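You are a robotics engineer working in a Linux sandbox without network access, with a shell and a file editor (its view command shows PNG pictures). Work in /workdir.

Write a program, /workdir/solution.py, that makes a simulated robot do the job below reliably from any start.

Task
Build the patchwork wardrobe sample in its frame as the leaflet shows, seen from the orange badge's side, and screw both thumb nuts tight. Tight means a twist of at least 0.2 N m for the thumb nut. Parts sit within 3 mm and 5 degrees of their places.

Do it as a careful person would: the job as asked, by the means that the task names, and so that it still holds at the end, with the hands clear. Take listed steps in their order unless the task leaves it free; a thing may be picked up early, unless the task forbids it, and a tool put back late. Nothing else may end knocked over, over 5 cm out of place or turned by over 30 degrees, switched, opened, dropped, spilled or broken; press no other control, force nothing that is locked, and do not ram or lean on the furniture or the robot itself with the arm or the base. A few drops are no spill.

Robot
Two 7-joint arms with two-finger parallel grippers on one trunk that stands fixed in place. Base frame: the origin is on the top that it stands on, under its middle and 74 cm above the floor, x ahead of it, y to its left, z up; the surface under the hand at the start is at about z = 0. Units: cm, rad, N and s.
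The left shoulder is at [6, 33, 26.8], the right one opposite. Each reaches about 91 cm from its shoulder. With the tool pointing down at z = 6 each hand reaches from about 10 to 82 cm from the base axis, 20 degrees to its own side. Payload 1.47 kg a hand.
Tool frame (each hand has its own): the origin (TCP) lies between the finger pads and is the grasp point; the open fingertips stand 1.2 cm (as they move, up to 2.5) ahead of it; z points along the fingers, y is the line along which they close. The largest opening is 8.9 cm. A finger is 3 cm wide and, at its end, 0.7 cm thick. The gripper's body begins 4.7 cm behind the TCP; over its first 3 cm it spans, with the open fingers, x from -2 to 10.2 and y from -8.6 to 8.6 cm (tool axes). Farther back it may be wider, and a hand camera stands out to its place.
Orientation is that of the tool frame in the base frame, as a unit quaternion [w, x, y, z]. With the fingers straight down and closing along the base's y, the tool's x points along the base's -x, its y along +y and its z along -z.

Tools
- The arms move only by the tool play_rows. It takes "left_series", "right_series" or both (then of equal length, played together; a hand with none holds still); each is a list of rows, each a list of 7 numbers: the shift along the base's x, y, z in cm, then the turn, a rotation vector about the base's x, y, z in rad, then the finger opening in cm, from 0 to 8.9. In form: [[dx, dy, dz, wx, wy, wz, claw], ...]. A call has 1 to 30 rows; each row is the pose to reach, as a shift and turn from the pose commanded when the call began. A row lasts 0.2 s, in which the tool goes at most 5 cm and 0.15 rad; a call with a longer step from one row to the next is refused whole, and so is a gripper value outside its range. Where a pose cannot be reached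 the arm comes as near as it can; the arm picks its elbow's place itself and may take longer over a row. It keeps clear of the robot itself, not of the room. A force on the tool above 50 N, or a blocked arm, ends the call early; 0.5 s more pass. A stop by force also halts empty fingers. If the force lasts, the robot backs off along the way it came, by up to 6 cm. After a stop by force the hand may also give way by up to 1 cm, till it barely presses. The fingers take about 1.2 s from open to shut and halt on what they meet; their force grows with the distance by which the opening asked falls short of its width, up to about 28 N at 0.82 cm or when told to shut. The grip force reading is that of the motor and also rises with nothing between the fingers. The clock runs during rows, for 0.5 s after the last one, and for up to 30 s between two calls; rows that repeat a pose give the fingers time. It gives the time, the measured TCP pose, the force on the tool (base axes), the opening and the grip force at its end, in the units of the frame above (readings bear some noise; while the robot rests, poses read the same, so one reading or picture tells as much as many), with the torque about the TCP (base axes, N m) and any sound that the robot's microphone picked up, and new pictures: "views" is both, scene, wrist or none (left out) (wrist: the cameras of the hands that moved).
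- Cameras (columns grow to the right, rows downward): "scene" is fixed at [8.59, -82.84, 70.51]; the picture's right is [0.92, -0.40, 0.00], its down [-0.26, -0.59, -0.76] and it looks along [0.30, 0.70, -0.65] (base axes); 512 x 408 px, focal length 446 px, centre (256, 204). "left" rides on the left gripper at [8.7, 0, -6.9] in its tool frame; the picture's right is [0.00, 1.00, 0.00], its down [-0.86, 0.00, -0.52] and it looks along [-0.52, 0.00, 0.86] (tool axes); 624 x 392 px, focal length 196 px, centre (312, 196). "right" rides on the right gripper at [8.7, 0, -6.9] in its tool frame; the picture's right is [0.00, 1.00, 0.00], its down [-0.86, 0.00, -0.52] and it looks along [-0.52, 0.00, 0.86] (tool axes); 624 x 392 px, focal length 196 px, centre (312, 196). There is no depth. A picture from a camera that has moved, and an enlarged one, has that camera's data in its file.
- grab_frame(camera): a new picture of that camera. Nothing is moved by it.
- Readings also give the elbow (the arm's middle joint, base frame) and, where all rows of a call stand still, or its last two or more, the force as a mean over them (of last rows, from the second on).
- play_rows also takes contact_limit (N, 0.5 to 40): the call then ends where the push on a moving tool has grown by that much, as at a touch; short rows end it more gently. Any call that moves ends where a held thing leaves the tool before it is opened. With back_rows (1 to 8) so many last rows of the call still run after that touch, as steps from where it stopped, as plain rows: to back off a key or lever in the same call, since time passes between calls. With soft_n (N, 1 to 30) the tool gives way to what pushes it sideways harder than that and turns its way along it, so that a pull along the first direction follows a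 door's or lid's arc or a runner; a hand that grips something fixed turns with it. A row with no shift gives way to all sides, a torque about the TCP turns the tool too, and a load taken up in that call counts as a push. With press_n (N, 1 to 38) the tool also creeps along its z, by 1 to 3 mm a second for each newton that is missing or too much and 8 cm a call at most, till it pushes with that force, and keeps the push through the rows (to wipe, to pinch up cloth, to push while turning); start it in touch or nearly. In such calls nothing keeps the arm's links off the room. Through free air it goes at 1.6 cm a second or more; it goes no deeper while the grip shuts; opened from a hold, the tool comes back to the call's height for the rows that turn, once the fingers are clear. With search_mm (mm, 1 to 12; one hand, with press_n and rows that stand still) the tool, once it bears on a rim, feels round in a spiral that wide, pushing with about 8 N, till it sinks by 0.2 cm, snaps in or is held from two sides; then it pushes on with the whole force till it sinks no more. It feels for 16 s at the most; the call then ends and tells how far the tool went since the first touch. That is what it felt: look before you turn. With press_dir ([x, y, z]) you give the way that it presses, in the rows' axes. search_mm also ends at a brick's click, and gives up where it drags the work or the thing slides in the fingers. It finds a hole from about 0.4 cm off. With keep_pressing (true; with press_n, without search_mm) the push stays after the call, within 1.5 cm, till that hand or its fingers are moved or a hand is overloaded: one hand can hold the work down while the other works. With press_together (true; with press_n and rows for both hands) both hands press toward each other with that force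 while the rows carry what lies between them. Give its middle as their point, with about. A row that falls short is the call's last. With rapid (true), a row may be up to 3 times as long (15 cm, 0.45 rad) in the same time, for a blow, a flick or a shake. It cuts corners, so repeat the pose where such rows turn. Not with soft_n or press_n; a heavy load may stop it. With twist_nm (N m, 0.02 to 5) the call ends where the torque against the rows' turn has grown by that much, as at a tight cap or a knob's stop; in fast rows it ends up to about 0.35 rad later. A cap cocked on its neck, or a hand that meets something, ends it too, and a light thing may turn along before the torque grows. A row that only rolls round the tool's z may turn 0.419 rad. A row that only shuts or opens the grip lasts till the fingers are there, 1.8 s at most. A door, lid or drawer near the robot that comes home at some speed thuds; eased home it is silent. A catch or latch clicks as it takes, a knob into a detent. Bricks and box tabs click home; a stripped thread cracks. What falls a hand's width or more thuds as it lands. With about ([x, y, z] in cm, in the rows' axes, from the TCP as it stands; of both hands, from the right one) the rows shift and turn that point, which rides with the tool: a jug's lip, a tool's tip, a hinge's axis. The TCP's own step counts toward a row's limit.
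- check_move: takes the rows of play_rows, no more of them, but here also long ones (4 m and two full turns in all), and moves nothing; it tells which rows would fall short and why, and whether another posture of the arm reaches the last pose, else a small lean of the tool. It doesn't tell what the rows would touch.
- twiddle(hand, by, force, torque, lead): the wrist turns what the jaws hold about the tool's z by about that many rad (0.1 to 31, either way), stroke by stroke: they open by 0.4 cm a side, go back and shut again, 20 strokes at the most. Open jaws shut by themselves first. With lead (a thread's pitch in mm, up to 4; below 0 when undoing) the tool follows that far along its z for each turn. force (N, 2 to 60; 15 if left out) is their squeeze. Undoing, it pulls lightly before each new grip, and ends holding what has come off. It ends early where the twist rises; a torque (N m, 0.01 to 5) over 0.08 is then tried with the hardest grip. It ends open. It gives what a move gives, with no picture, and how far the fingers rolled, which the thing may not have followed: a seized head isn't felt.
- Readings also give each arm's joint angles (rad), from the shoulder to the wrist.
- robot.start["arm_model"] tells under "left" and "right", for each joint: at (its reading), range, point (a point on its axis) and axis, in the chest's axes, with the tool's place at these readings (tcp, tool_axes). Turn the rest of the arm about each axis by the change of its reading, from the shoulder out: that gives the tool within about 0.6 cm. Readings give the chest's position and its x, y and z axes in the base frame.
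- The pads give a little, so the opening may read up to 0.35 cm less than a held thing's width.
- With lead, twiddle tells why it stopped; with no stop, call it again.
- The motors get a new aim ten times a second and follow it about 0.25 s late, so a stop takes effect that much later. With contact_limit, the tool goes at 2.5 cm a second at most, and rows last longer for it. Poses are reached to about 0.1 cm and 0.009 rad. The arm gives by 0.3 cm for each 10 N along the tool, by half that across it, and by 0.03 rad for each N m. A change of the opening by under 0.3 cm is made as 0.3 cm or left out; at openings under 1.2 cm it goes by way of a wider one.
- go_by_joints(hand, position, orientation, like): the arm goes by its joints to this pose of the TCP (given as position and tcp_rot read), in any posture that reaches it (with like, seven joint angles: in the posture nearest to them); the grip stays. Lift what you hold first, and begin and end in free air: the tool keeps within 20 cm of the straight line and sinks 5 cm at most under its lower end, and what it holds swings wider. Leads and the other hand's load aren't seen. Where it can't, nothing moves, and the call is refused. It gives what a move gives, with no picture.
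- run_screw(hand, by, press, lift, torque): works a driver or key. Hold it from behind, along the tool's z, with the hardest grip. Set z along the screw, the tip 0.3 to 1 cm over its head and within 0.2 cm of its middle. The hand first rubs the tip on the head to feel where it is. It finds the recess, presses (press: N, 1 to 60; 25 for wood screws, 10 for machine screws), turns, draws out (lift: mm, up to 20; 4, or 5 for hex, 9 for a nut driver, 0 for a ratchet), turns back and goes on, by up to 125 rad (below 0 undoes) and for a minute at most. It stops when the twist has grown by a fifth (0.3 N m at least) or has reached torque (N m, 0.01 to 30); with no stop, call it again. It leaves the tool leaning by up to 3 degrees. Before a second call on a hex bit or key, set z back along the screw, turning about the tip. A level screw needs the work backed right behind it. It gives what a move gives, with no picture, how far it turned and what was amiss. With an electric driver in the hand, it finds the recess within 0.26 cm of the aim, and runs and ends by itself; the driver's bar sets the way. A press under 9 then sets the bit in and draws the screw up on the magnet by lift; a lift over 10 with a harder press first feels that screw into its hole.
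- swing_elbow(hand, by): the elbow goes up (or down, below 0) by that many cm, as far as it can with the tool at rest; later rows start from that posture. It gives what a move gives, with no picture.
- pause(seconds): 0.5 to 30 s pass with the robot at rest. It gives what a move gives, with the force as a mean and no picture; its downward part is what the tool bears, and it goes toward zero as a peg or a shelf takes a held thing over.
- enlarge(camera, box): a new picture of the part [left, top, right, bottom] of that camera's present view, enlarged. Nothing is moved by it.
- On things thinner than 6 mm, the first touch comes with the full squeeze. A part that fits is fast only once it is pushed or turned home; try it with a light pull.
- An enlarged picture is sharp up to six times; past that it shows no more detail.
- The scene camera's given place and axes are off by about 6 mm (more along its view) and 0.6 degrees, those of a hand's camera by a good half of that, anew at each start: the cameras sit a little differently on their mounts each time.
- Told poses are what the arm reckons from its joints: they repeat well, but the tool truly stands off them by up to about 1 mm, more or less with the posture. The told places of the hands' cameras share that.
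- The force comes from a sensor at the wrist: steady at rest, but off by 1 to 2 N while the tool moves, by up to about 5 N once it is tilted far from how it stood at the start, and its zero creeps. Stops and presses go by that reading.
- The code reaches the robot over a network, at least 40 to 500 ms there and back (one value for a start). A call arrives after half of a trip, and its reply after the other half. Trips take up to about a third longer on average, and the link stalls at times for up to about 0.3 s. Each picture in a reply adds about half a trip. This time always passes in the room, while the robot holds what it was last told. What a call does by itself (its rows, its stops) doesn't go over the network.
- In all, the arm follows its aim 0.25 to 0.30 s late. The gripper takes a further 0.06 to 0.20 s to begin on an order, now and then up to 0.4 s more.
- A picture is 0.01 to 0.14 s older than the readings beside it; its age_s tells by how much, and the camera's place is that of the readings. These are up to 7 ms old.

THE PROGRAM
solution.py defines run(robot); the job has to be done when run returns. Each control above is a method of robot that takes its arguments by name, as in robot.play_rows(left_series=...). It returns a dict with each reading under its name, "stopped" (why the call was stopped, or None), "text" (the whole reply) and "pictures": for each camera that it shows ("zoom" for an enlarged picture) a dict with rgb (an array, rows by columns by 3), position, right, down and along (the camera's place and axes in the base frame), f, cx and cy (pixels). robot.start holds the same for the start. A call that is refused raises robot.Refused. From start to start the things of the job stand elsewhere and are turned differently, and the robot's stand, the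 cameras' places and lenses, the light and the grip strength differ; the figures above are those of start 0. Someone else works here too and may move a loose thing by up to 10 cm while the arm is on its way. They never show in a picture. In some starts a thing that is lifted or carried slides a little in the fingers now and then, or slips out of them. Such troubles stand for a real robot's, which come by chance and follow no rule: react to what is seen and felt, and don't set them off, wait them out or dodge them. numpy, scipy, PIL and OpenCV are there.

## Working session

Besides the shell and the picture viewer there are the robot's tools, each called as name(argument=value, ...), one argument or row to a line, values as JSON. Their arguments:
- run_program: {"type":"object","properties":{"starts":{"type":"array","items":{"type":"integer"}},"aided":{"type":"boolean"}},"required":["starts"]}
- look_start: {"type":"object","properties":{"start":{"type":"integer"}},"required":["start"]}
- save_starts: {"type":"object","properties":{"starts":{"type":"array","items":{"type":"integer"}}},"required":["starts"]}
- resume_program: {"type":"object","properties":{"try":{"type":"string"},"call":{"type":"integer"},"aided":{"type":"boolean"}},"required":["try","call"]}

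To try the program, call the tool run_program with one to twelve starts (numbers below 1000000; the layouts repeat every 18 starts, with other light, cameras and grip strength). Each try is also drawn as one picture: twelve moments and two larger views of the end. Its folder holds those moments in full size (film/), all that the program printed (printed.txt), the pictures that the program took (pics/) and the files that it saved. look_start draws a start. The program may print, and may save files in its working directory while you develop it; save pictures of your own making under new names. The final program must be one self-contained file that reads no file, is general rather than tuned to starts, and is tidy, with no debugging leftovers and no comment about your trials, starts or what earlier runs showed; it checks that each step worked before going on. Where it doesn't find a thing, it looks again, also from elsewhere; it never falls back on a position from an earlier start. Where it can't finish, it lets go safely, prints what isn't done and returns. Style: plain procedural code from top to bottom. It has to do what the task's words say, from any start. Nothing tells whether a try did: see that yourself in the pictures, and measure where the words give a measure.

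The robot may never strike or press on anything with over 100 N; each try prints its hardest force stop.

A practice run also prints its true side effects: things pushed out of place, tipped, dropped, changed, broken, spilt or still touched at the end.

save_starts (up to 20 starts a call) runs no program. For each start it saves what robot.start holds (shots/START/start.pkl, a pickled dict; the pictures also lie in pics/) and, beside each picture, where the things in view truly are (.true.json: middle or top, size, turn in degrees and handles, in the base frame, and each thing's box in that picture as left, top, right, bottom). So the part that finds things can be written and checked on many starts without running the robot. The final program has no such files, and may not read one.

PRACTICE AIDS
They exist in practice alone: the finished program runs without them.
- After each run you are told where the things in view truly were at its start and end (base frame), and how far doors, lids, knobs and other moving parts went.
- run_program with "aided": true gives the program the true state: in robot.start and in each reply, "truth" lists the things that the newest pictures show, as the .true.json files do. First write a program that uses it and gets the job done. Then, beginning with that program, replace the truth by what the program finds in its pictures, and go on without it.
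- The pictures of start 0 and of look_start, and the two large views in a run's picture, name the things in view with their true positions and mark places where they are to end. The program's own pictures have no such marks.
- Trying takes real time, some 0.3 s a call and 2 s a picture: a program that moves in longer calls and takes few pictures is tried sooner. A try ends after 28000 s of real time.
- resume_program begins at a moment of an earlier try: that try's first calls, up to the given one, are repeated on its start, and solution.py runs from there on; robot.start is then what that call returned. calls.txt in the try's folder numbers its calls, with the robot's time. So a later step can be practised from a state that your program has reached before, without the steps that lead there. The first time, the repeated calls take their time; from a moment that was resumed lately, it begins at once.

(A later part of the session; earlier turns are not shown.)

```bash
        top = np.array([0, 1.5 * BAY_PITCH * bay, STUD_TOP])
        shift, share = measure_frame(hand, ring(*top, 0.21), cube(top, [2, 2, 2]))
    else:
        shift, share = upright_shift(hand, 2 * bay + camera_side(hand, seat)), 1.0
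    return shifted(seat, shift * (share > 0.45))


def feel_in(find_seat, rise, step):
    """Lowers the held part from this high onto its seat; where it misses, measures again and tries round about."""
    hand, kind = state["held"]["hand"], state["held"]["part"]["kind"]
    near, far = ([step * size * heading(angle) for angle in np.arange(count) * 2 * np.pi / count]
                 for size, count in ((1, 6), (1.8, 10)))
    for shifts in ([0], [0, *near[::2]], [0, *near[1::2]], far[::2], far[1::2]):
        seat = find_seat()
        for shift in shifts:
            settle(hand, tool_for(shifted(seat, shift + rise * UP)))
            above = state["aim"][hand]
            touched = play(hand, straight([above, shifted(above, -(rise + 0.6) * UP)], 0.2), contact_limit=5.0)
            left = measured(hand)[0][2] - tool_for(seat)[0][2]
            print("  feel", np.round(shift, 2), round(left, 2), state["reply"][hand + "_wrist_force"], bool(touched))  # DEV
            check_grip()
            if touched and abs(left) < 0.35:
                return
            move(hand, *above)
        move(hand, *shifted(above, 2 * UP))
    raise Trouble(f"the {kind} did not go home")


def slide_in(seat):
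    """Dips a bar's end under the camera into its groove, pushes it home there, levels the bar and slides it down."""
    def dipped(gap, height, tilt):
        axes = seat[1] @ turn([0, tilt, 0])
        return tool_for((web - gap * along + height * UP - axes @ corner, axes))

    hand, kind = state["held"]["hand"], state["held"]["part"]["kind"]
    along, corner = seat[1][:, 0], np.array([SIZE[kind][0] / 2, 0, -SIZE[kind][2]])
    web = seat[0] * [1, 1, 0] + 5.56 * along
    home = tool_for(seat)
    short = max(LOWEST_IN_BAY - home[0][2], 0)
    move(hand, *dipped(0.2, STUD_TOP + 0.3, DIP))
    check_grip()
    dip = (straight([state["aim"][hand], dipped(0.2, 21.0, DIP)], 0.5)
           + straight([dipped(0.2, 21.0, DIP), dipped(0.2, 19.9, DIP)], 0.2))
    level = straight([dip[-1], dipped(-0.04, 19.9, 0.07), dipped(-0.07, 19.9, 0), dipped(0.06, 19.3, 0)], 0.2, 0.02)
    stopped = play(hand, dip, contact_limit=5.0) or play(hand, level, contact_limit=15.0)
    print("  level", state["reply"][hand + "_wrist_force"], stopped)  # DEV
    check(not stopped, f"the {kind} did not enter its grooves")
    left, _ = descend(hand, shifted(home, short * UP), 8.0, 0 if short else 0.25)
    check(left < 0.3, f"the {kind} stuck on its way down")


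def tighten(hand, seat):
    """Lets go of the nut on its stud, takes it anew and turns it until the wrist feels it tight."""
    centre, opening = compose(measured(hand), state["held"]["pose"])[0], state["held"]["opening"]
    let_go(0)
    height = seat[0][2] + FINGERTIP - GRIP_DEPTH["nut"]
    settle(hand, (np.r_[centre[:2], height], pointing_down(lean_and_bearing(measured(hand)[1])[1])))
    for _ in range(5):
        state["reply"] = robot.twiddle(hand=hand, by=31.0, force=15.0, torque=0.3, lead=1.0)
        state["aim"][hand], state["claw"][hand] = measured(hand), opening
        print("  twiddle", state["reply"]["stopped"], measured(hand)[0], state["reply"]["text"][-36:].split())  # DEV
        if state["reply"]["stopped"]:
            break
    tight = "torque asked for" in (state["reply"]["stopped"] or "") and measured(hand)[0][2] < height - 0.3
    move(hand, *backed(state["aim"][hand], HOVER))
    check(tight, "the nut did not come tight on the rail")


def is_seated(hand, kind, seat):
    """Looks from the side whether a part's top edges lie as low as they should."""
    def outline(figures, picture):
        return posed(edges, shifted(seat, figures[0] * UP))

    half, width = min(SIZE[kind][0] / 2 - 1.5, 9), SIZE[kind][1]
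    edges = np.concatenate([strokes([[-0.3 * half, y, 0], [half, y, 0]], 0.5) for y in (-width / 2, width / 2)])
    position, axes = state["aim"][hand]
    above = np.r_[position[:2], max(position[2], 28.0)]
    beside = np.r_[compose(seat, grip_on(kind)["holding"])[0][:2], 28.0] - 6 * heading(state["frame"][hand][1])
    play(hand, straight([(position, axes), (above, axes), (beside, seat[1] @ pointing_down(0))], 2.5))
    pictures = zoom_pictures(hand, posed(cube([0.35 * half, 0, 0], [1.3 * half + 1, width + 2, 1]), seat))
    (rise,), share = fit_outline(pictures, outline, [0], [0.3], [(0.15, 0.1), (0, 0.1)])
    print("SEATED", round(rise, 2), round(share, 2))  # DEV
    return share > 0.6 and abs(rise) < 0.5


def press_down(hand, kind, seat):
    """Pushes a bar that may have stuck in its grooves down with the shut fingers."""
    position, axes = compose(seat, backed((0.8 * heading(0), pointing_down(0)), FINGERTIP))
    state["claw"][hand] = 0.0
    move(hand, np.r_[state["aim"][hand][0][:2], 32.0])
    move(hand, np.r_[position[:2], 32.0], axes)
    descend(hand, (np.r_[position[:2], max(position[2], LOWEST_IN_BAY)], axes), 12.0, 0.2)
    move(hand, np.r_[position[:2], 32.0])
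    state["claw"][hand] = grip_on(kind)["opening"]


def set_in(plan):
    """Brings the held part into its seat in the frame."""
    hand, seat, (kind, _, bay) = plan["hand"], plan["seat"], plan["step"]
    carry(before_seat(plan, seat)[0])
    if kind == "nut":
        feel_in(lambda: true_seat(plan), 1.2, 0.11)
        tighten(hand, seat)
    elif kind == "stile":
        feel_in(lambda: true_seat(plan), 2.7, 0.13)
        let_go(HOVER)
        upright_shift(hand, bay)
    elif kind == "rail":
        feel_in(lambda: true_seat(plan), STUD_TOP - POST_TOP + 0.4, 0.13)
        let_go(0)
        check(is_seated(hand, kind, seat), "the rail does not lie on the posts")
    else:
        seat = true_seat(plan)
        try:
            slide_in(seat)
        except Trouble:
            if holds_part():
                raise
        let_go(0)
        if not is_seated(hand, kind, seat):
            press_down(hand, kind, seat)
            check(is_seated(hand, kind, seat), f"the {kind} is not in its seat")
    state["done"].append(plan["step"])
    state["seated"].append((kind, seat))
    state["lost"] = None


E
python - <<'E'
def sub(f,a,b):
    f='/workdir/src/'+f; s=open(f).read(); assert s.count(a)>=1,(f,a); open(f,'w').write(s.replace(a,b,1))
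sub('a_head.py','''    """A step did not work."""
''','''    """A step did not work."""


def check(condition, complaint):
    if not condition:
        raise Trouble(complaint)
''')
sub('d_edges.py','def strokes(','FINE = [(0.25, 0.1), (0, 0.09)]    # the last rounds of a fit\n\n\ndef strokes(')
sub('b_motion.py','''    if stopped:
        print("SHORT", measured(hand)[0], state["reply"][hand + "_joint angles"], state["reply"]["text"][:400])  # DEV
        raise Trouble(f"the {hand} hand did not get to {np.round(pose[0])}: {stopped}")
''','''    if stopped: print("SHORT", measured(hand)[0], state["reply"][hand + "_joint angles"], [l for l in state["reply"]["text"].split("\\n") if len(l) > 75 and "axes" not in l])  # DEV
    check(not stopped, f"the {hand} hand did not get to {np.round(pose[0])}: {stopped}")
''')
sub('f_survey.py','''    if share < 0.6:
        raise Trouble("the frame was not seen clearly")
''','''    check(share > 0.6, "the frame was not seen clearly")
''')
sub('f_survey.py','[(p, 0.0, 4.0, 4.0) for p in state["empty stands"]]','[(p, 0.0, 4.0, 4.0) for p, _ in state["empty stands"]]')
s=open('/workdir/src/f_survey.py').read()
a=s.index('def find_parts'); b=s.index('    choices = []')
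s=s[:a]+'''def table_grid(cell):
    """Points that cover the table round the frame, row by row."""
    across = np.arange(-64, 64, cell) + state["frame"]["right"][0][1]
    return np.float32(np.meshgrid(np.arange(-10, 80, cell), across, [0], indexing="ij"))[..., 0].transpose(1, 2, 0)


def on_map(field, points):
    """The values of a map of the table at these points."""
    corner = [-10, state["frame"]["right"][0][1] - 64]
    return ndimage.map_coordinates(field, ((points[:, :2] - corner) / (2 * CELL)).T, output=float, order=1)


def open_table(points):
    """How far the bare table reaches round each point."""
    return on_map(state["room"], points)


def map_table(pictures):
    """Notes the table's colour, the easel and where the table is bare."""
    grid = table_grid(2 * CELL)
    state["bare"], state["table"] = bare_table(pictures, grid)
    state["easel"] = find_easel(state["bare"], grid)
    state["room"] = ndimage.distance_transform_edt(np.pad(state["bare"][1:-1, 1:-1] > 0.4, 1)) * 2 * CELL
    state["free spots"] = grid[::6, ::6][state["room"][::6, ::6] > 5.0]


def find_parts(pictures, wanted):
    """Finds those of the wanted parts, each given as (kind, colour), that stand as they were laid out."""
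    grid, bare, table = table_grid(CELL), state["bare"], state["table"]
    wide = np.float32(ndimage.binary_opening(bare < 0.25, np.ones((9, 9))))
'''+s[b:]
s=s.replace('''doubt = 0.6 - under(wide.astype(float), points)''','''doubt = 0.6 - on_map(wide, points).mean()''')
s=s.replace('''doubt = max(0.55 - under(bare, placed(outside, position, angle)), under(bare, points) - 0.5)''','''around_it = on_map(bare, placed(outside, position, angle)).mean()
                    doubt = max(0.55 - around_it, on_map(bare, points).mean() - 0.5)''')
open('/workdir/src/f_survey.py','w').write(s)

s=open('/workdir/src/e_shapes.py').read()
a=s.index('def part_seen_from'); b=s.index('def corners_of')
s=s[:a]+'''def part_seen_from(kind, eye):
    """What shows of a part from any side; the eye is given in the part's axes."""
    length, width, height = SIZE[kind]
    if kind == "stile":
        groove = [strokes([[x, np.sign(eye[1]), 0], [x, np.sign(eye[1]), -16.4]], 1.0) for x in (-0.75, 0.75)]
        return np.concatenate([box_edges(-8.2 * UP, (length, width, 16.4), eye), *groove * int(abs(eye[1]) > 4),
                               box_edges(-17.5 * UP, (1.0, 1.5, 2.2), eye), box_edges(0.5 * UP, (0.5, 0.5, 1.0), eye)])
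    if kind == "nut":
        rims = [ring(0, 0, z, 1.25) for z in (0, -1.15)]
        rims = [rim[(eye[:2] @ rim[:, 0, :2].T > 0) | shown] for rim, shown in zip(rims, (eye[2] > 0, eye[2] < -1.15))]
        level, hub = (0, 0.52) if eye[2] > 0 else (-height, 0.72)
        return np.concatenate(rims + [ring(0, 0, level, hub), ring(0, 0, level, 0.32)] * int(abs(eye[2]) > 5))
    return box_edges(-height / 2 * UP, SIZE[kind], eye)


'''+s[b:]
open('/workdir/src/e_shapes.py','w').write(s)

sub('k_lost.py','''    was_there = project(picture, corners_of(part["kind"], part["first pose"], 0.3)).clip(-1e4, 1e4)
    cv2.fillConvexPoly(then, cv2.convexHull(np.int32(was_there)), (0, 0, 0))
''','''    for kind, colour, pose in state["first parts"]:
        corners = corners_of(kind, pose, 0.3)
        if (kind, colour) == (part["kind"], part["colour"]) and view_of(picture, corners)[1].any():
            cv2.fillConvexPoly(then, cv2.convexHull(np.int32(project(picture, corners))), (0, 0, 0))
''')
sub('k_lost.py','''    return (total / weights).reshape(counts)
''','''    for kind, pose in state["seated"] + [(known["kind"], known["pose"]) for known in state["parts"]]:
        local = posed(cells, inverse(pose)) + SIZE[kind][2] / 2 * UP
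        total[(np.abs(local) < np.add(SIZE[kind], 1.0) / 2).all(-1)] = 0
    return (total / weights).reshape(counts)
''')
s=open('/workdir/src/k_lost.py').read()
s+='''

def close_pictures(corners):
    """Enlarged pictures of a place from four sides."""
    middle = corners.mean(0)
    hand = min(HANDS, key=lambda hand: abs(polar(hand, middle)[0] - 42))
    park(OTHER[hand])
    relax(hand)
    pictures = []
    for roll in (-2.1, -0.7, 0.7, 2.1):
        pose = viewpoint(hand, middle, polar(hand, middle)[1] + roll, 41.0)
        if can_follow(hand, route(hand, state["aim"][hand], pose, 33.0)):
            travel(hand, pose)
            pictures += zoom_pictures(hand, corners)
    return pictures


def noted(part, pose):
    """The part's record for a pose in which it was found."""
    kind, height = part["kind"], SIZE[part["kind"]][2]
    if kind not in ("stile", "nut") and pose[1][2, 2] < 0:
        pose = compose(pose, (-height * UP, turn([np.pi, 0, 0])))
    rest, floor = ("stand", STAND_FLOOR) if kind == "stile" else ("table", 0.0)
    if pose[1][2, 2] < np.cos(0.08) or abs(pose[0][2] - height - floor) > 0.2:
        return dict(part, pose=pose, rest="fallen")
    return dict(part, pose=(pose[0], turn(shortest_turn(pose[1][:, 2], UP)) @ pose[1]), rest=rest)


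def search(part, near):
    """Looks for a part round the place where it was lost, then farther off; tells whether it was found."""
    kind, pictures = part["kind"], look_round(state["first shift"])
    map_table(pictures)
    for half in (24.0, 50.0):
        corner = np.r_[near[:2] - half, 0]
        filled = newly_filled(pictures, part, corner, (int(2 * half / VOXEL),) * 2 + (int(22 / VOXEL),))
        guesses = [pose for score, pose in likely_poses(kind, filled, corner) if score > 0.3]
        for _ in range(3):
            if guesses:
                beside = [unlike(kind, pose, guesses[0]) < 2.5 for pose in guesses]
                views = close_pictures(corners_of(kind, guesses[0], 1.5))
                pose, share = best_fit(views, kind, list(compress(guesses, beside))[:8])
                print("! SEARCH", kind, corners_of(kind, pose).mean(0).round(1), pose[1][2].round(2), round(share, 2))  # DEV
                if share > 0.5:
                    state["parts"].append(noted(part, pose))
                    return True
                guesses = list(compress(guesses, np.logical_not(beside)))
    return False


def best_fit(pictures, kind, guesses):
    fits = [fit_pose(pictures, kind, way, 0.5, 0.15) for pose in guesses for way in turned_ways(kind, pose)]
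    return max(fits, key=lambda fit: fit[1])


'''
open('/workdir/src/k_lost.py','w').write(s)
sub('a_head.py','from itertools import islice','from itertools import compress, islice')
sub('a_head.py','from scipy.spatial.transform','from scipy.spatial.distance import cdist\nfrom scipy.spatial.transform')
E
cat > src/m_right.py <<'E'
# ---------------------------------------------------------------- setting a fallen part upright again

def grips_on_fallen(part, leans):
    """Grips over whichever faces of a part look up, at several places along them."""
    kind, grips = part["kind"], []
    for face in FACES.as_matrix().round():
        length, width, _ = np.abs(SIZE[kind] @ face)
        if (part["pose"][1] @ face)[2, 2] > 0.5 and (2 < width if kind == "nut" else width < 7.5):
            offsets = (0, 2.3, -2.3, 3.8, -3.8) if length > 10 else (0,)
            grips += [grip_on(kind, offset - 1.2 * np.sin(2 * lean) * (kind == "nut"), lean, 0, face, shallow)
                      for offset in offsets for lean in leans for shallow in (0, 0.3)]
    return grips


def meetings(way, step):
    """How the other hand can take a part over by its top: its grip, and the part's pose in the air; the best first."""
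    giver, taker, kind = way["hand"], OTHER[way["hand"]], step[0]
    giving, found = posed(hand_shape(way["opening"]), way["holding"]), []
    faces = [np.diag(signs) for signs in ([1, 1, 1], [-1, -1, 1], [1, -1, -1], [-1, 1, -1])]
    for face, offset in product(faces[:2], [0]) if kind == "stile" else product(faces, [1.2, -1.2, 2.3, -2.3]):
        grip = grip_on(kind, offset, face=face)
        one, other = way["holding"][1][:, 2], grip["holding"][1][:, 2]
        room = min(cdist(giving, posed(hand_shape(grip["opening"]), backed(grip["holding"], back))).min()
                   for back in (0, 3, 6))
        if abs(one @ other) > 0.6 or room < 1.2:
            continue
        across, down = ((one + s * other) / np.linalg.norm(one + s * other) for s in (-1, 1))
        for yaw, place in product((0, 0.4, -0.4), ([28, 0, 36], [36, 0, 38])):
            side = heading(yaw - SIDE[giver] * np.pi / 2)
            axes = np.column_stack([side, -UP, np.cross(side, -UP)]) @ [across, down, np.cross(across, down)]
            pose = place - axes @ (way["holding"][0] + grip["holding"][0]) / 2, axes
            tools = (giver, compose(pose, way["holding"])), (taker, compose(pose, grip["holding"]))
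            if all(in_reach(hand, *tool) for hand, tool in tools):
                cost = sum(strain(hand, tool) + 0.1 * wrist_roll(hand, *tool) ** 2 for hand, tool in tools)
                taken = dict(grip_on(kind, offset), hand=taker, part=way["part"], step=step)
                found.append((cost + 2 / min(room, 3) + grip["cost"], grip, taken, pose))
    return [option[1:] for option in sorted(found, key=lambda option: option[0])]


def stile_seats(way):
    """The free sockets that a hand can bring a stile to, each with its step."""
    return [(step, seat) for step in next_steps() for seat in seats(way["hand"], step)
            if all(in_reach(way["hand"], *pose) for pose in before_seat(way, seat))]


def plan_hand_over(step, part):
    """A plan to take a lying part as it lies and to pass it to the other hand, or None."""
    grips = [grip for grip in grips_on_fallen(part, (0, 0.3, -0.3)) if step[0] != "nut" and not grip["by_top"]]
    for way in ways_to_take(part, grips)[:30]:
        options = meetings(way, step)
        if options and (step[0] != "stile" or stile_seats(options[0][1])) and can_take(way):
            return dict(way, step=step, then=hand_over)
    return None


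def hand_over(plan):
    """Holds the part up for the other hand, which takes it by its top and brings it on."""
    giver, taker, kind = plan["hand"], OTHER[plan["hand"]], plan["step"][0]
    relax(taker)
    for grip, taken, pose in meetings(plan, plan["step"]):
        take = compose(pose, grip["holding"])
        if can_carry(tool_for(pose)):
            carry(tool_for(pose))
            if can_follow(taker, route(taker, state["aim"][taker], backed(take, HOVER), 33.0) + [take]):
                break
    else:
        raise Trouble("the hands cannot meet")
    state["claw"][taker] = grip["opening"] + 0.6
    travel(taker, backed(take, HOVER))
    check_grip()
    pictures, tip = zoom_pictures(taker, corners_of(kind, pose, 1.5)), backed(measured(giver), 0.5 - FINGERTIP)
    sags = [compose(compose(tip, (0 * UP, turn([0, sag, 0]))), compose(inverse(tip), pose))
            for sag in (0, 0.1, -0.1, 0.2, -0.2)]
    fits = [fit_pose(pictures, kind, guess, 0.5, 0.04) for guess in sags]
    seen, share = max(fits, key=lambda fit: fit[1])
    print("! OVER", kind, ((seen[0] - pose[0]) @ pose[1]).round(2), turn_vector(pose[1].T @ seen[1]).round(2), np.round([f[1] for f in fits], 2))  # DEV
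    check(share > 0.4, f"the {kind} is not seen clearly in the other hand")
    take = compose(seen, grip["holding"])
    move(taker, *backed(take, 1.5 + GRIP_DEPTH[kind]))
    stopped = move(taker, *take, step=0.4, rest=1, contact_limit=6.0) or set_claw(taker, 0.0)
    print("  over", stopped, state["reply"][taker + "_wrist_force"], state["reply"][giver + "_wrist_force"], finger_gap(taker))  # DEV
    if stopped or abs(finger_gap(taker) - grip["width"]) > 0.4:
        set_claw(taker, grip["opening"] + 0.6)
        move(taker, *backed(take, HOVER))
        raise Trouble(f"the {taker} hand did not get hold of the {kind}")
    let_go(HOVER)
    state["held"] = dict(taken, pose=inverse(taken["holding"]))
    park(giver)
    if kind == "stile":
        for step, seat in stile_seats(taken):
            if can_carry(*before_seat(taken, seat)):
                return set_in(dict(taken, step=step, seat=seat))
        raise Trouble("the stile cannot be brought to a socket")
    return put_down(taken)


def laid_axes(way, lean=0.0):
    """The held part's axes when the tool leans by that much."""
    return turn([0, lean, 0]) @ pointing_down(0) @ way["holding"][1].T


def lay_down(plan):
    """Lays the held part on a handy spot; a nut is tipped as far toward upright as the hand can lean."""
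    leans = sorted((0, 0.3, -0.3, 0.55, -0.55, 0.8, -0.8, 1.0, -1.0), key=lambda lean: -laid_axes(plan, lean)[2, 2])
    if plan["part"]["kind"] != "nut":
        leans = [max(leans, key=lambda lean: np.abs(laid_axes(plan, lean)[2]).max())]
    poses = (pose for lean in leans for pose in islice(free_poses(plan["part"], laid_axes(plan, lean)), 150))
    pose = lower_onto_table(poses)
    state["lost"] = plan["part"], pose[0]


def plan_lay_down(step, part):
    """A plan to take a fallen part in any way and to lay it on a handy spot, or None."""
    def rank(way):
        return way["cost"] - 8 * (step[0] == "nut") * max(laid_axes(way, lean)[2, 2] for lean in (0.55, -1.0))

    leans = (0, 0.3, -0.3, 0.55, -0.55) + (0.8, -0.8) * (step[0] == "nut")
    ways = sorted(ways_to_take(part, grips_on_fallen(part, leans)), key=rank)
    return next((dict(way, step=step, then=lay_down) for way in ways if can_take(way)), None)


def drag_out(part):
    """Presses on a fallen part that the fingers cannot get round and draws it toward open table."""
    kind, boxes, options = part["kind"], obstacles(part), []
    points, size = posed(part_shape(kind), part["pose"]), np.array(SIZE[kind])
    face = max(FACES.as_matrix(), key=lambda face: (part["pose"][1] @ face)[2, 2])
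    spots = [points.mean(0) + part["pose"][1] @ (face @ [*shift, 0.5] * size)
             for shift in ((0, 0), (0.3, 0), (-0.3, 0), (0, 0.3), (0, -0.3))]
    check(spots[0][2] < 12, f"the {kind} lies out of the fingers' reach")
    pulls = sorted(7.0 * np.array([heading(angle) for angle in np.arange(12) * np.pi / 6]), key=lambda pull: -(
        min(clearance(points + share * pull + 0.7 * UP, boxes) for share in (0.4, 0.7, 1)).clip(-2, 1)
        + 0.3 * open_table(points + pull).mean()))
    for hand, number, bearing, lean in product(HANDS, range(5), np.arange(8) * np.pi / 4, (0, 0.4, -0.4)):
        axes = pointing_down(bearing) @ turn([0, lean, 0])
        pose = backed((spots[number] + 1.5 * abs(np.sin(lean)) * UP - 1.5 * np.sign(lean) * np.cos(lean) * heading(bearing),
                       axes), FINGERTIP)
        cost = cost_to_reach(hand, pose, 0.0, boxes) + cost_of_failures(hand, pose) + abs(lean) + (number > 0)
        options += [(cost + rank + cost_to_reach(hand, shifted(pose, pull), 0.0, boxes), hand, pose, pull)
                    for rank, pull in enumerate(pulls[:3]) if cost < np.inf]
    for cost, hand, pose, pull in sorted(options, key=lambda option: option[0]):
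        park(OTHER[hand])
        if cost < np.inf and can_follow(hand, route(hand, state["aim"][hand], backed(pose, HOVER), 33.0)
                                        + [pose, shifted(pose, pull)]):
            break
    else:
        raise Trouble(f"the {kind} lies out of the fingers' reach")
    print("! DRAG", kind, hand, pose[0].round(1), pull.round(1), round(cost, 1))  # DEV
    state["claw"][hand], state["lost"] = 0.0, (part, pose[0] + pull)
    state["failed"].append((hand, pose))
    travel(hand, backed(pose, HOVER))
    move(hand, *backed(pose, 2.0))
    descend(hand, pose, 3.0, 0.6)
    move(hand, state["aim"][hand][0] + pull, step=0.3, press_n=5.0, press_dir=[0.0, 0.0, -1.0])
    move(hand, *backed(measured(hand), HOVER))


E
sed -i 's/from itertools import compress, islice/from itertools import compress, islice, product/' src/a_head.py
cat > src/w_run.py <<'E'
# ---------------------------------------------------------------- the job

def get_ready():
    """Notes the start, and brings both hands up with their wrists away from their stops."""
    start = robot.start
    state.update({"reply": start, "held": None, "lost": None, "surveys": 0, "surveyed": False, "done": [], "seated": [],
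                  "failed": [], "parts": [], "empty stands": [], "frame": {}, "aim": {}, "claw": {}, "mount": {}, "lens": {}})
    for hand in HANDS:
        state["aim"][hand], state["claw"][hand], state["mount"][hand] = measured(hand), WIDE_OPEN, np.zeros(6)
        state["lens"][hand] = {key: start["pictures"][hand][key] for key in ("f", "cx", "cy")}
    for hand in HANDS:
        position, axes = state["aim"][hand]
        move(hand, np.r_[position[:2], 38.0], turn(-0.4 * SIDE[hand] * start[hand + "_joint angles"][6] * UP) @ axes)


def steps_left():
    left = [step for steps in LEAFLET for step in steps]
    for step in state["done"]:
        left.remove(step)
    return left


def next_steps():
    """What is left to do of the leaflet's first unfinished step."""
    done = len(state["done"])
    for steps in LEAFLET:
        if done < len(steps):
            return [step for step in steps if step not in state["done"][len(state["done"]) - done:]]
        done -= len(steps)
    return []


def survey():
    """Looks over the table, each time from other places, for the frame and the parts that are still to go in."""
    shift = 0.12 * (state["surveys"] % 3)
    state["surveys"] += 1
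    pictures = look_round(shift)
    badge = find_badge(pictures)
    check(badge or len(state["frame"]) == 2, "the badge was not found")
    if badge and (len(state["frame"]) < 2 or np.linalg.norm(in_frame("right", [-3, 0, 0])[0][:2] - badge[:2]) > 2):
        for hand in HANDS[::-1]:
            calibrate(hand, badge, pictures)
    map_table(pictures)
    missing = find_parts(pictures, [step[:2] for step in steps_left()])
    print("SURVEY missing", missing, [(p["kind"], round(float(p["score"]), 2)) for p in state["parts"][-3:]])  # DEV
    if "first pictures" not in state:
        state["first pictures"], state["first shift"] = pictures, shift
        state["first parts"] = [(part["kind"], part["colour"], part["pose"]) for part in state["parts"]]
    state["surveyed"] = True


def find_lost():
    (part, near), state["lost"] = state["lost"], None
    forget(part)
    if not search(part, near):
        state["surveyed"] = False
        raise Trouble(f"the {part['kind']} was not found again")


def make_plan(steps):
    """The simplest plan that brings a part of these steps nearer to its seat, or None."""
    plan = plan_direct(steps)
    for planner, step in product((plan_detour, plan_hand_over, plan_lay_down), steps):
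        for part in parts_for(step):
            if plan is None and (planner is plan_detour or part["rest"] == "fallen"):
                plan = planner(step, part)
    return plan


def do_one(steps):
    """Brings one part of these steps into the frame, or at least into a handier place."""
    for hand in HANDS:
        relax(hand)
    plan = make_plan(steps)
    if plan is None:
        parts = [part for step in steps for part in parts_for(step) if part["rest"] != "stand"]
        state["surveyed"] = bool(parts)
        check(parts, "no part for the next step was found")
        drag_out(parts[0])
        return
    print("!" * (plan["part"]["rest"] == "fallen") + "PLAN", plan["step"], plan["hand"], plan["part"]["pose"][0].round(1), round(plan["cost"], 1), plan["then"].__name__, state["reply"]["time"])  # DEV
    state["failed"].append((plan["hand"], pick_pose(plan)))
    if aim_at(plan):
        pick_up(plan)
        plan["then"](plan)
    else:
        state["lost"] = None
    state["failed"].pop()


def draw_up():
    """After a mishap: takes the hands straight up, with what they hold clear of the grooves."""
    held = state["held"]
    if held and state["lost"]:
        state["lost"] = held["part"], measured(held["hand"])[0]
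    for hand in HANDS:
        position, _ = state["aim"][hand]
        hang = SIZE[held["part"]["kind"]][2] if held and held["part"]["kind"] in BARS else 0
        move(hand, position + max(min(28.5 + hang, highest(polar(hand, position)[0])) - position[2], 0) * UP)


def set_aside():
    """Frees the hand after a mishap: a stile goes into an empty stand, anything else onto the table."""
    def find_stand():
        carry(tool_for(shifted(stand, 8 * UP)))
        measure_held([state["aim"][held["hand"]]])
        return stand

    held = state["held"]
    park(OTHER[held["hand"]])
    if not holds_part():
        let_go(0)
    elif not held["by_top"]:
        lay_down(held)
    elif held["part"]["kind"] != "stile":
        put_down(held)
    else:
        stands = [(number, compose(pose, (0 * UP, turn(turned * UP))))
                  for number, pose in enumerate(state["empty stands"]) for turned in (0, np.pi)]
        stands = [(number, pose) for number, pose in stands
                  if in_reach(held["hand"], *tool_for(pose)) and can_carry(tool_for(shifted(pose, 8 * UP)), tool_for(pose))]
        check(stands, "no empty stand is in reach")
        number, stand = stands[-1]
        feel_in(find_stand, 3.5, 0.15)
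        let_go(HOVER)
        state["parts"].append(dict(held["part"], pose=state["empty stands"].pop(number), rest="stand"))
        state["lost"] = None


def run(the_robot):
    global robot
    robot = the_robot
    get_ready()
    mishaps = 0
    for _ in range(80):
        if not next_steps() or mishaps > 5:
            break
        try:
            if state["held"]:
                set_aside()
            elif state["lost"]:
                find_lost()
            elif not state["surveyed"]:
                survey()
            else:
                do_one(next_steps())
        except (Trouble, robot.Refused) as trouble:
            print("Mishap:", trouble)
            mishaps += 1
            draw_up()
    for hand in HANDS:
        park(hand)
    print("left", len(steps_left()), steps_left()[:2])


E
cat > src/x_dev.py <<'E'
# ---- DEV harness
import pickle, copy, traceback
np.set_printoptions(suppress=True, linewidth=200)
LOG, SHOTS, TEXT, BRIEF, HOOK = [], [], [], [], []


class Counting:
    def __init__(self, r):
        self.r, self.n, self.start, self.Refused = r, 0, r.start, r.Refused

    def __getattr__(self, name):
        def call(**k):
            self.n += 1
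            reply = getattr(self.r, name)(**k)
            for key, p in (reply.get("pictures") or {}).items():
                p["file"] = f"{self.n:03d}_{key}"
            return reply
        return call


def _slim(x):
    if isinstance(x, dict):
        return {k: _slim(v) for k, v in x.items() if k not in ("rgb", "pictures", "choices", "then")}
    if isinstance(x, (list, tuple)):
        return type(x)(_slim(v) for v in x)
    return x


def _state(full=False):
    return _slim({k: v for k, v in state.items() if full or k not in ("free spots", "bare", "room", "first pictures")})


_print, _run, _zoom, _get_ready = print, run, zoom_pictures, get_ready


def print(*a, end="\n"):
    line = " ".join(str(x) for x in a)
    TEXT.append(f"[{robot.n}] " + line + end)
    if line.startswith(("Mishap", "left", "Trace", "Not done", "Done", "!")) or line.startswith("SURVEY missing [("):
        BRIEF.append(f"[{robot.n}] " + line[:1100 if line.startswith("Trace") else 130])


def zoom_pictures(*a, **k):
    pictures = _zoom(*a, **k)
    SHOTS.append((_slim(pictures), {"reply": _slim(state["reply"])}))
    return pictures


def _logged(f, tag=None, full=False):
    def g(*a):
        entry = dict(tag=tag or f.__name__, args=_slim(a), call=robot.n, state=_state(full))
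        if f.__name__ in ("find_parts", "newly_filled", "best_fit"):
            entry["pictures"] = entry["args"][0]
        n = len(SHOTS)
        try:
            return f(*a)
        finally:
            if not full:
                entry["shots"] = SHOTS[n:]
            LOG.append(entry)
    g.__name__ = f.__name__
    return g


measure_part, measure_held, measure_frame, is_seated, hand_over, best_fit = map(_logged, (measure_part, measure_held, measure_frame, is_seated, hand_over, best_fit))
find_parts, newly_filled = _logged(find_parts, None, True), _logged(newly_filled, None, True)
do_one, find_lost, set_aside = (_logged(f, "step", True) for f in (do_one, find_lost, set_aside))


def get_ready():
    if robot.start["time"] < 1:
        return _get_ready()
    saved = pickle.load(open("/workdir/resume.pkl", "rb"))
    state.update(saved["state"])
    robot.n = saved["call"]
    for hook in HOOK:
        hook()


def run(r):
    try:
        _run(Counting(r))
    except SystemExit:
        pass
    except Exception:
        print("Trace", traceback.format_exc()[-1000:])
    open("dev.txt", "w").write("".join(TEXT))
    _print("\n".join(BRIEF))
    LOG.sort(key=lambda e: e["call"])
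    pickle.dump(LOG, open("log.pkl", "wb"))
E
cat > mkresume.py <<'E'
# mkresume.py RUN [CALL]
from ov import *
d,L=getlog(sys.argv[1]); S=[e for e in L if e['tag']=='step']
if len(sys.argv)<3: print([e['call'] for e in S])
else:
    e=[e for e in S if e['call']==int(sys.argv[2])][0]; st=e['state']
    if 'path' not in st['first pictures'][0]:
        st['first pictures']=[x for x in L if x['tag']=='find_parts'][0]['pictures']
    st['first pictures']=[withrgb(d,p) for p in st['first pictures']]
    pickle.dump(dict(call=e['call'],state=st),open('/workdir/resume.pkl','wb')); print(len(st['done']),'done')
E
cat > t14.py <<'E'
from ov import *
# offline: detection + planning on logged surveys
import tdev; tdev.can_take=lambda *a:True
for run in sys.argv[1:]:
    t=time.time(); d,L=getlog(run); e=[e for e in L if e['tag']=='find_parts'][0]; state.update(e['state']); state.update(failed=[],seated=[])
    f=f'/tmp/v{run}.pkl'
    if glob.glob(f): state.update(pickle.load(open(f,'rb')))
    else:
        P=[withrgb(d,p) for p in e['pictures']]; map_table(P)
        print('miss',find_parts(P,[x[:2] for g in LEAFLET for x in g]))
        pickle.dump({k:state[k] for k in ('parts','easel','free spots','room','bare','table')},open(f,'wb'))
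    txt=f"{run[4:]} spots {len(state['free spots'])}:"
    while next_steps():
        p=make_plan(next_steps())
        if not p: txt+=f" FAIL{next_steps()}"; break
        part,step=p['part'],p['step']; forget(part)
        if 'seat' in p:
            txt+=f" {step[0][:2]}{p['hand'][0].upper()}{p['cost']:.1f}"+'~'*(p['opening']>3.3 and step[0] in BARS)
            state['done'].append(step)
            if step[0]=='stile': state['empty stands'].append(part['pose'])
        else:
            pose=next(places_to_put(p,handy_poses(part,step)))
            txt+=f" [{part['kind']}{part['pose'][0][:2].round()}->{pose[0][:2].round()} {p['hand'][0]} {np.arcsin(p['holding'][1][0,2]):.2f} {p['cost']:.1f}]"
            state['parts'].append(dict(part,pose=pose,rest='table'))
    print(txt,round(time.time()-t))
E
python t14.py 021_start45 021_start49 019_start37 019_start38 & python t14.py 019_start41 021_start54 021_start47 018_start22; wait
```

```text
miss []
miss []Traceback (most recent call last):
  File "/workdir/t14.py", line 18, in <module>
    txt+=f" {step[0][:2]}{p['hand'][0].upper()}{p['cost']:.1f}"+'~'*(p['opening']>3.3 and step[0] in BARS)
                                                                ~~~^^~~~~~~~~~~~~~~~~~~~~~~~~~~~~~~~~~~~~~
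TypeError: can't multiply sequence by non-int of type 'numpy.bool'
Traceback (most recent call last):
  File "/workdir/t14.py", line 18, in <module>
    txt+=f" {step[0][:2]}{p['hand'][0].upper()}{p['cost']:.1f}"+'~'*(p['opening']>3.3 and step[0] in BARS)
                                                                ~~~^^~~~~~~~~~~~~~~~~~~~~~~~~~~~~~~~~~~~~~
TypeError: can't multiply sequence by non-int of type 'numpy.bool'
```

```bash
cd /workdir; ls; wc -l src/*
```

```text
build.sh
calib.pkl
devlib.py
ds.py
e1.py
e2.py
e3.py
e4.py
e5.py
e6.py
e7.py
fitdev.py
mk.sh
mkresume.py
mont.py
ov.py
pics
refit.py
resume.pkl
runs
shots
solution.py
src
src_v1
start0
stitch.py
t1.py
t10.py
t11.py
t12.py
t13.py
t14.py
t15.py
t16.py
t17.py
t18.py
t19.py
t2.py
t20.py
t21.py
t22.py
t23.py
t3.py
t4.py
t5.py
t6.py
t7.py
t8.py
t9.py
tcal.py
tdev.py
   61 src/a_head.py
  230 src/b_motion.py
   47 src/c_camera.py
  105 src/d_edges.py
   81 src/e_shapes.py
  296 src/f_survey.py
  277 src/g_plan.py
  169 src/h_handle.py
  167 src/i_build.py
  157 src/k_lost.py
  156 src/m_right.py
  155 src/w_run.py
   90 src/x_dev.py
 1991 total
```

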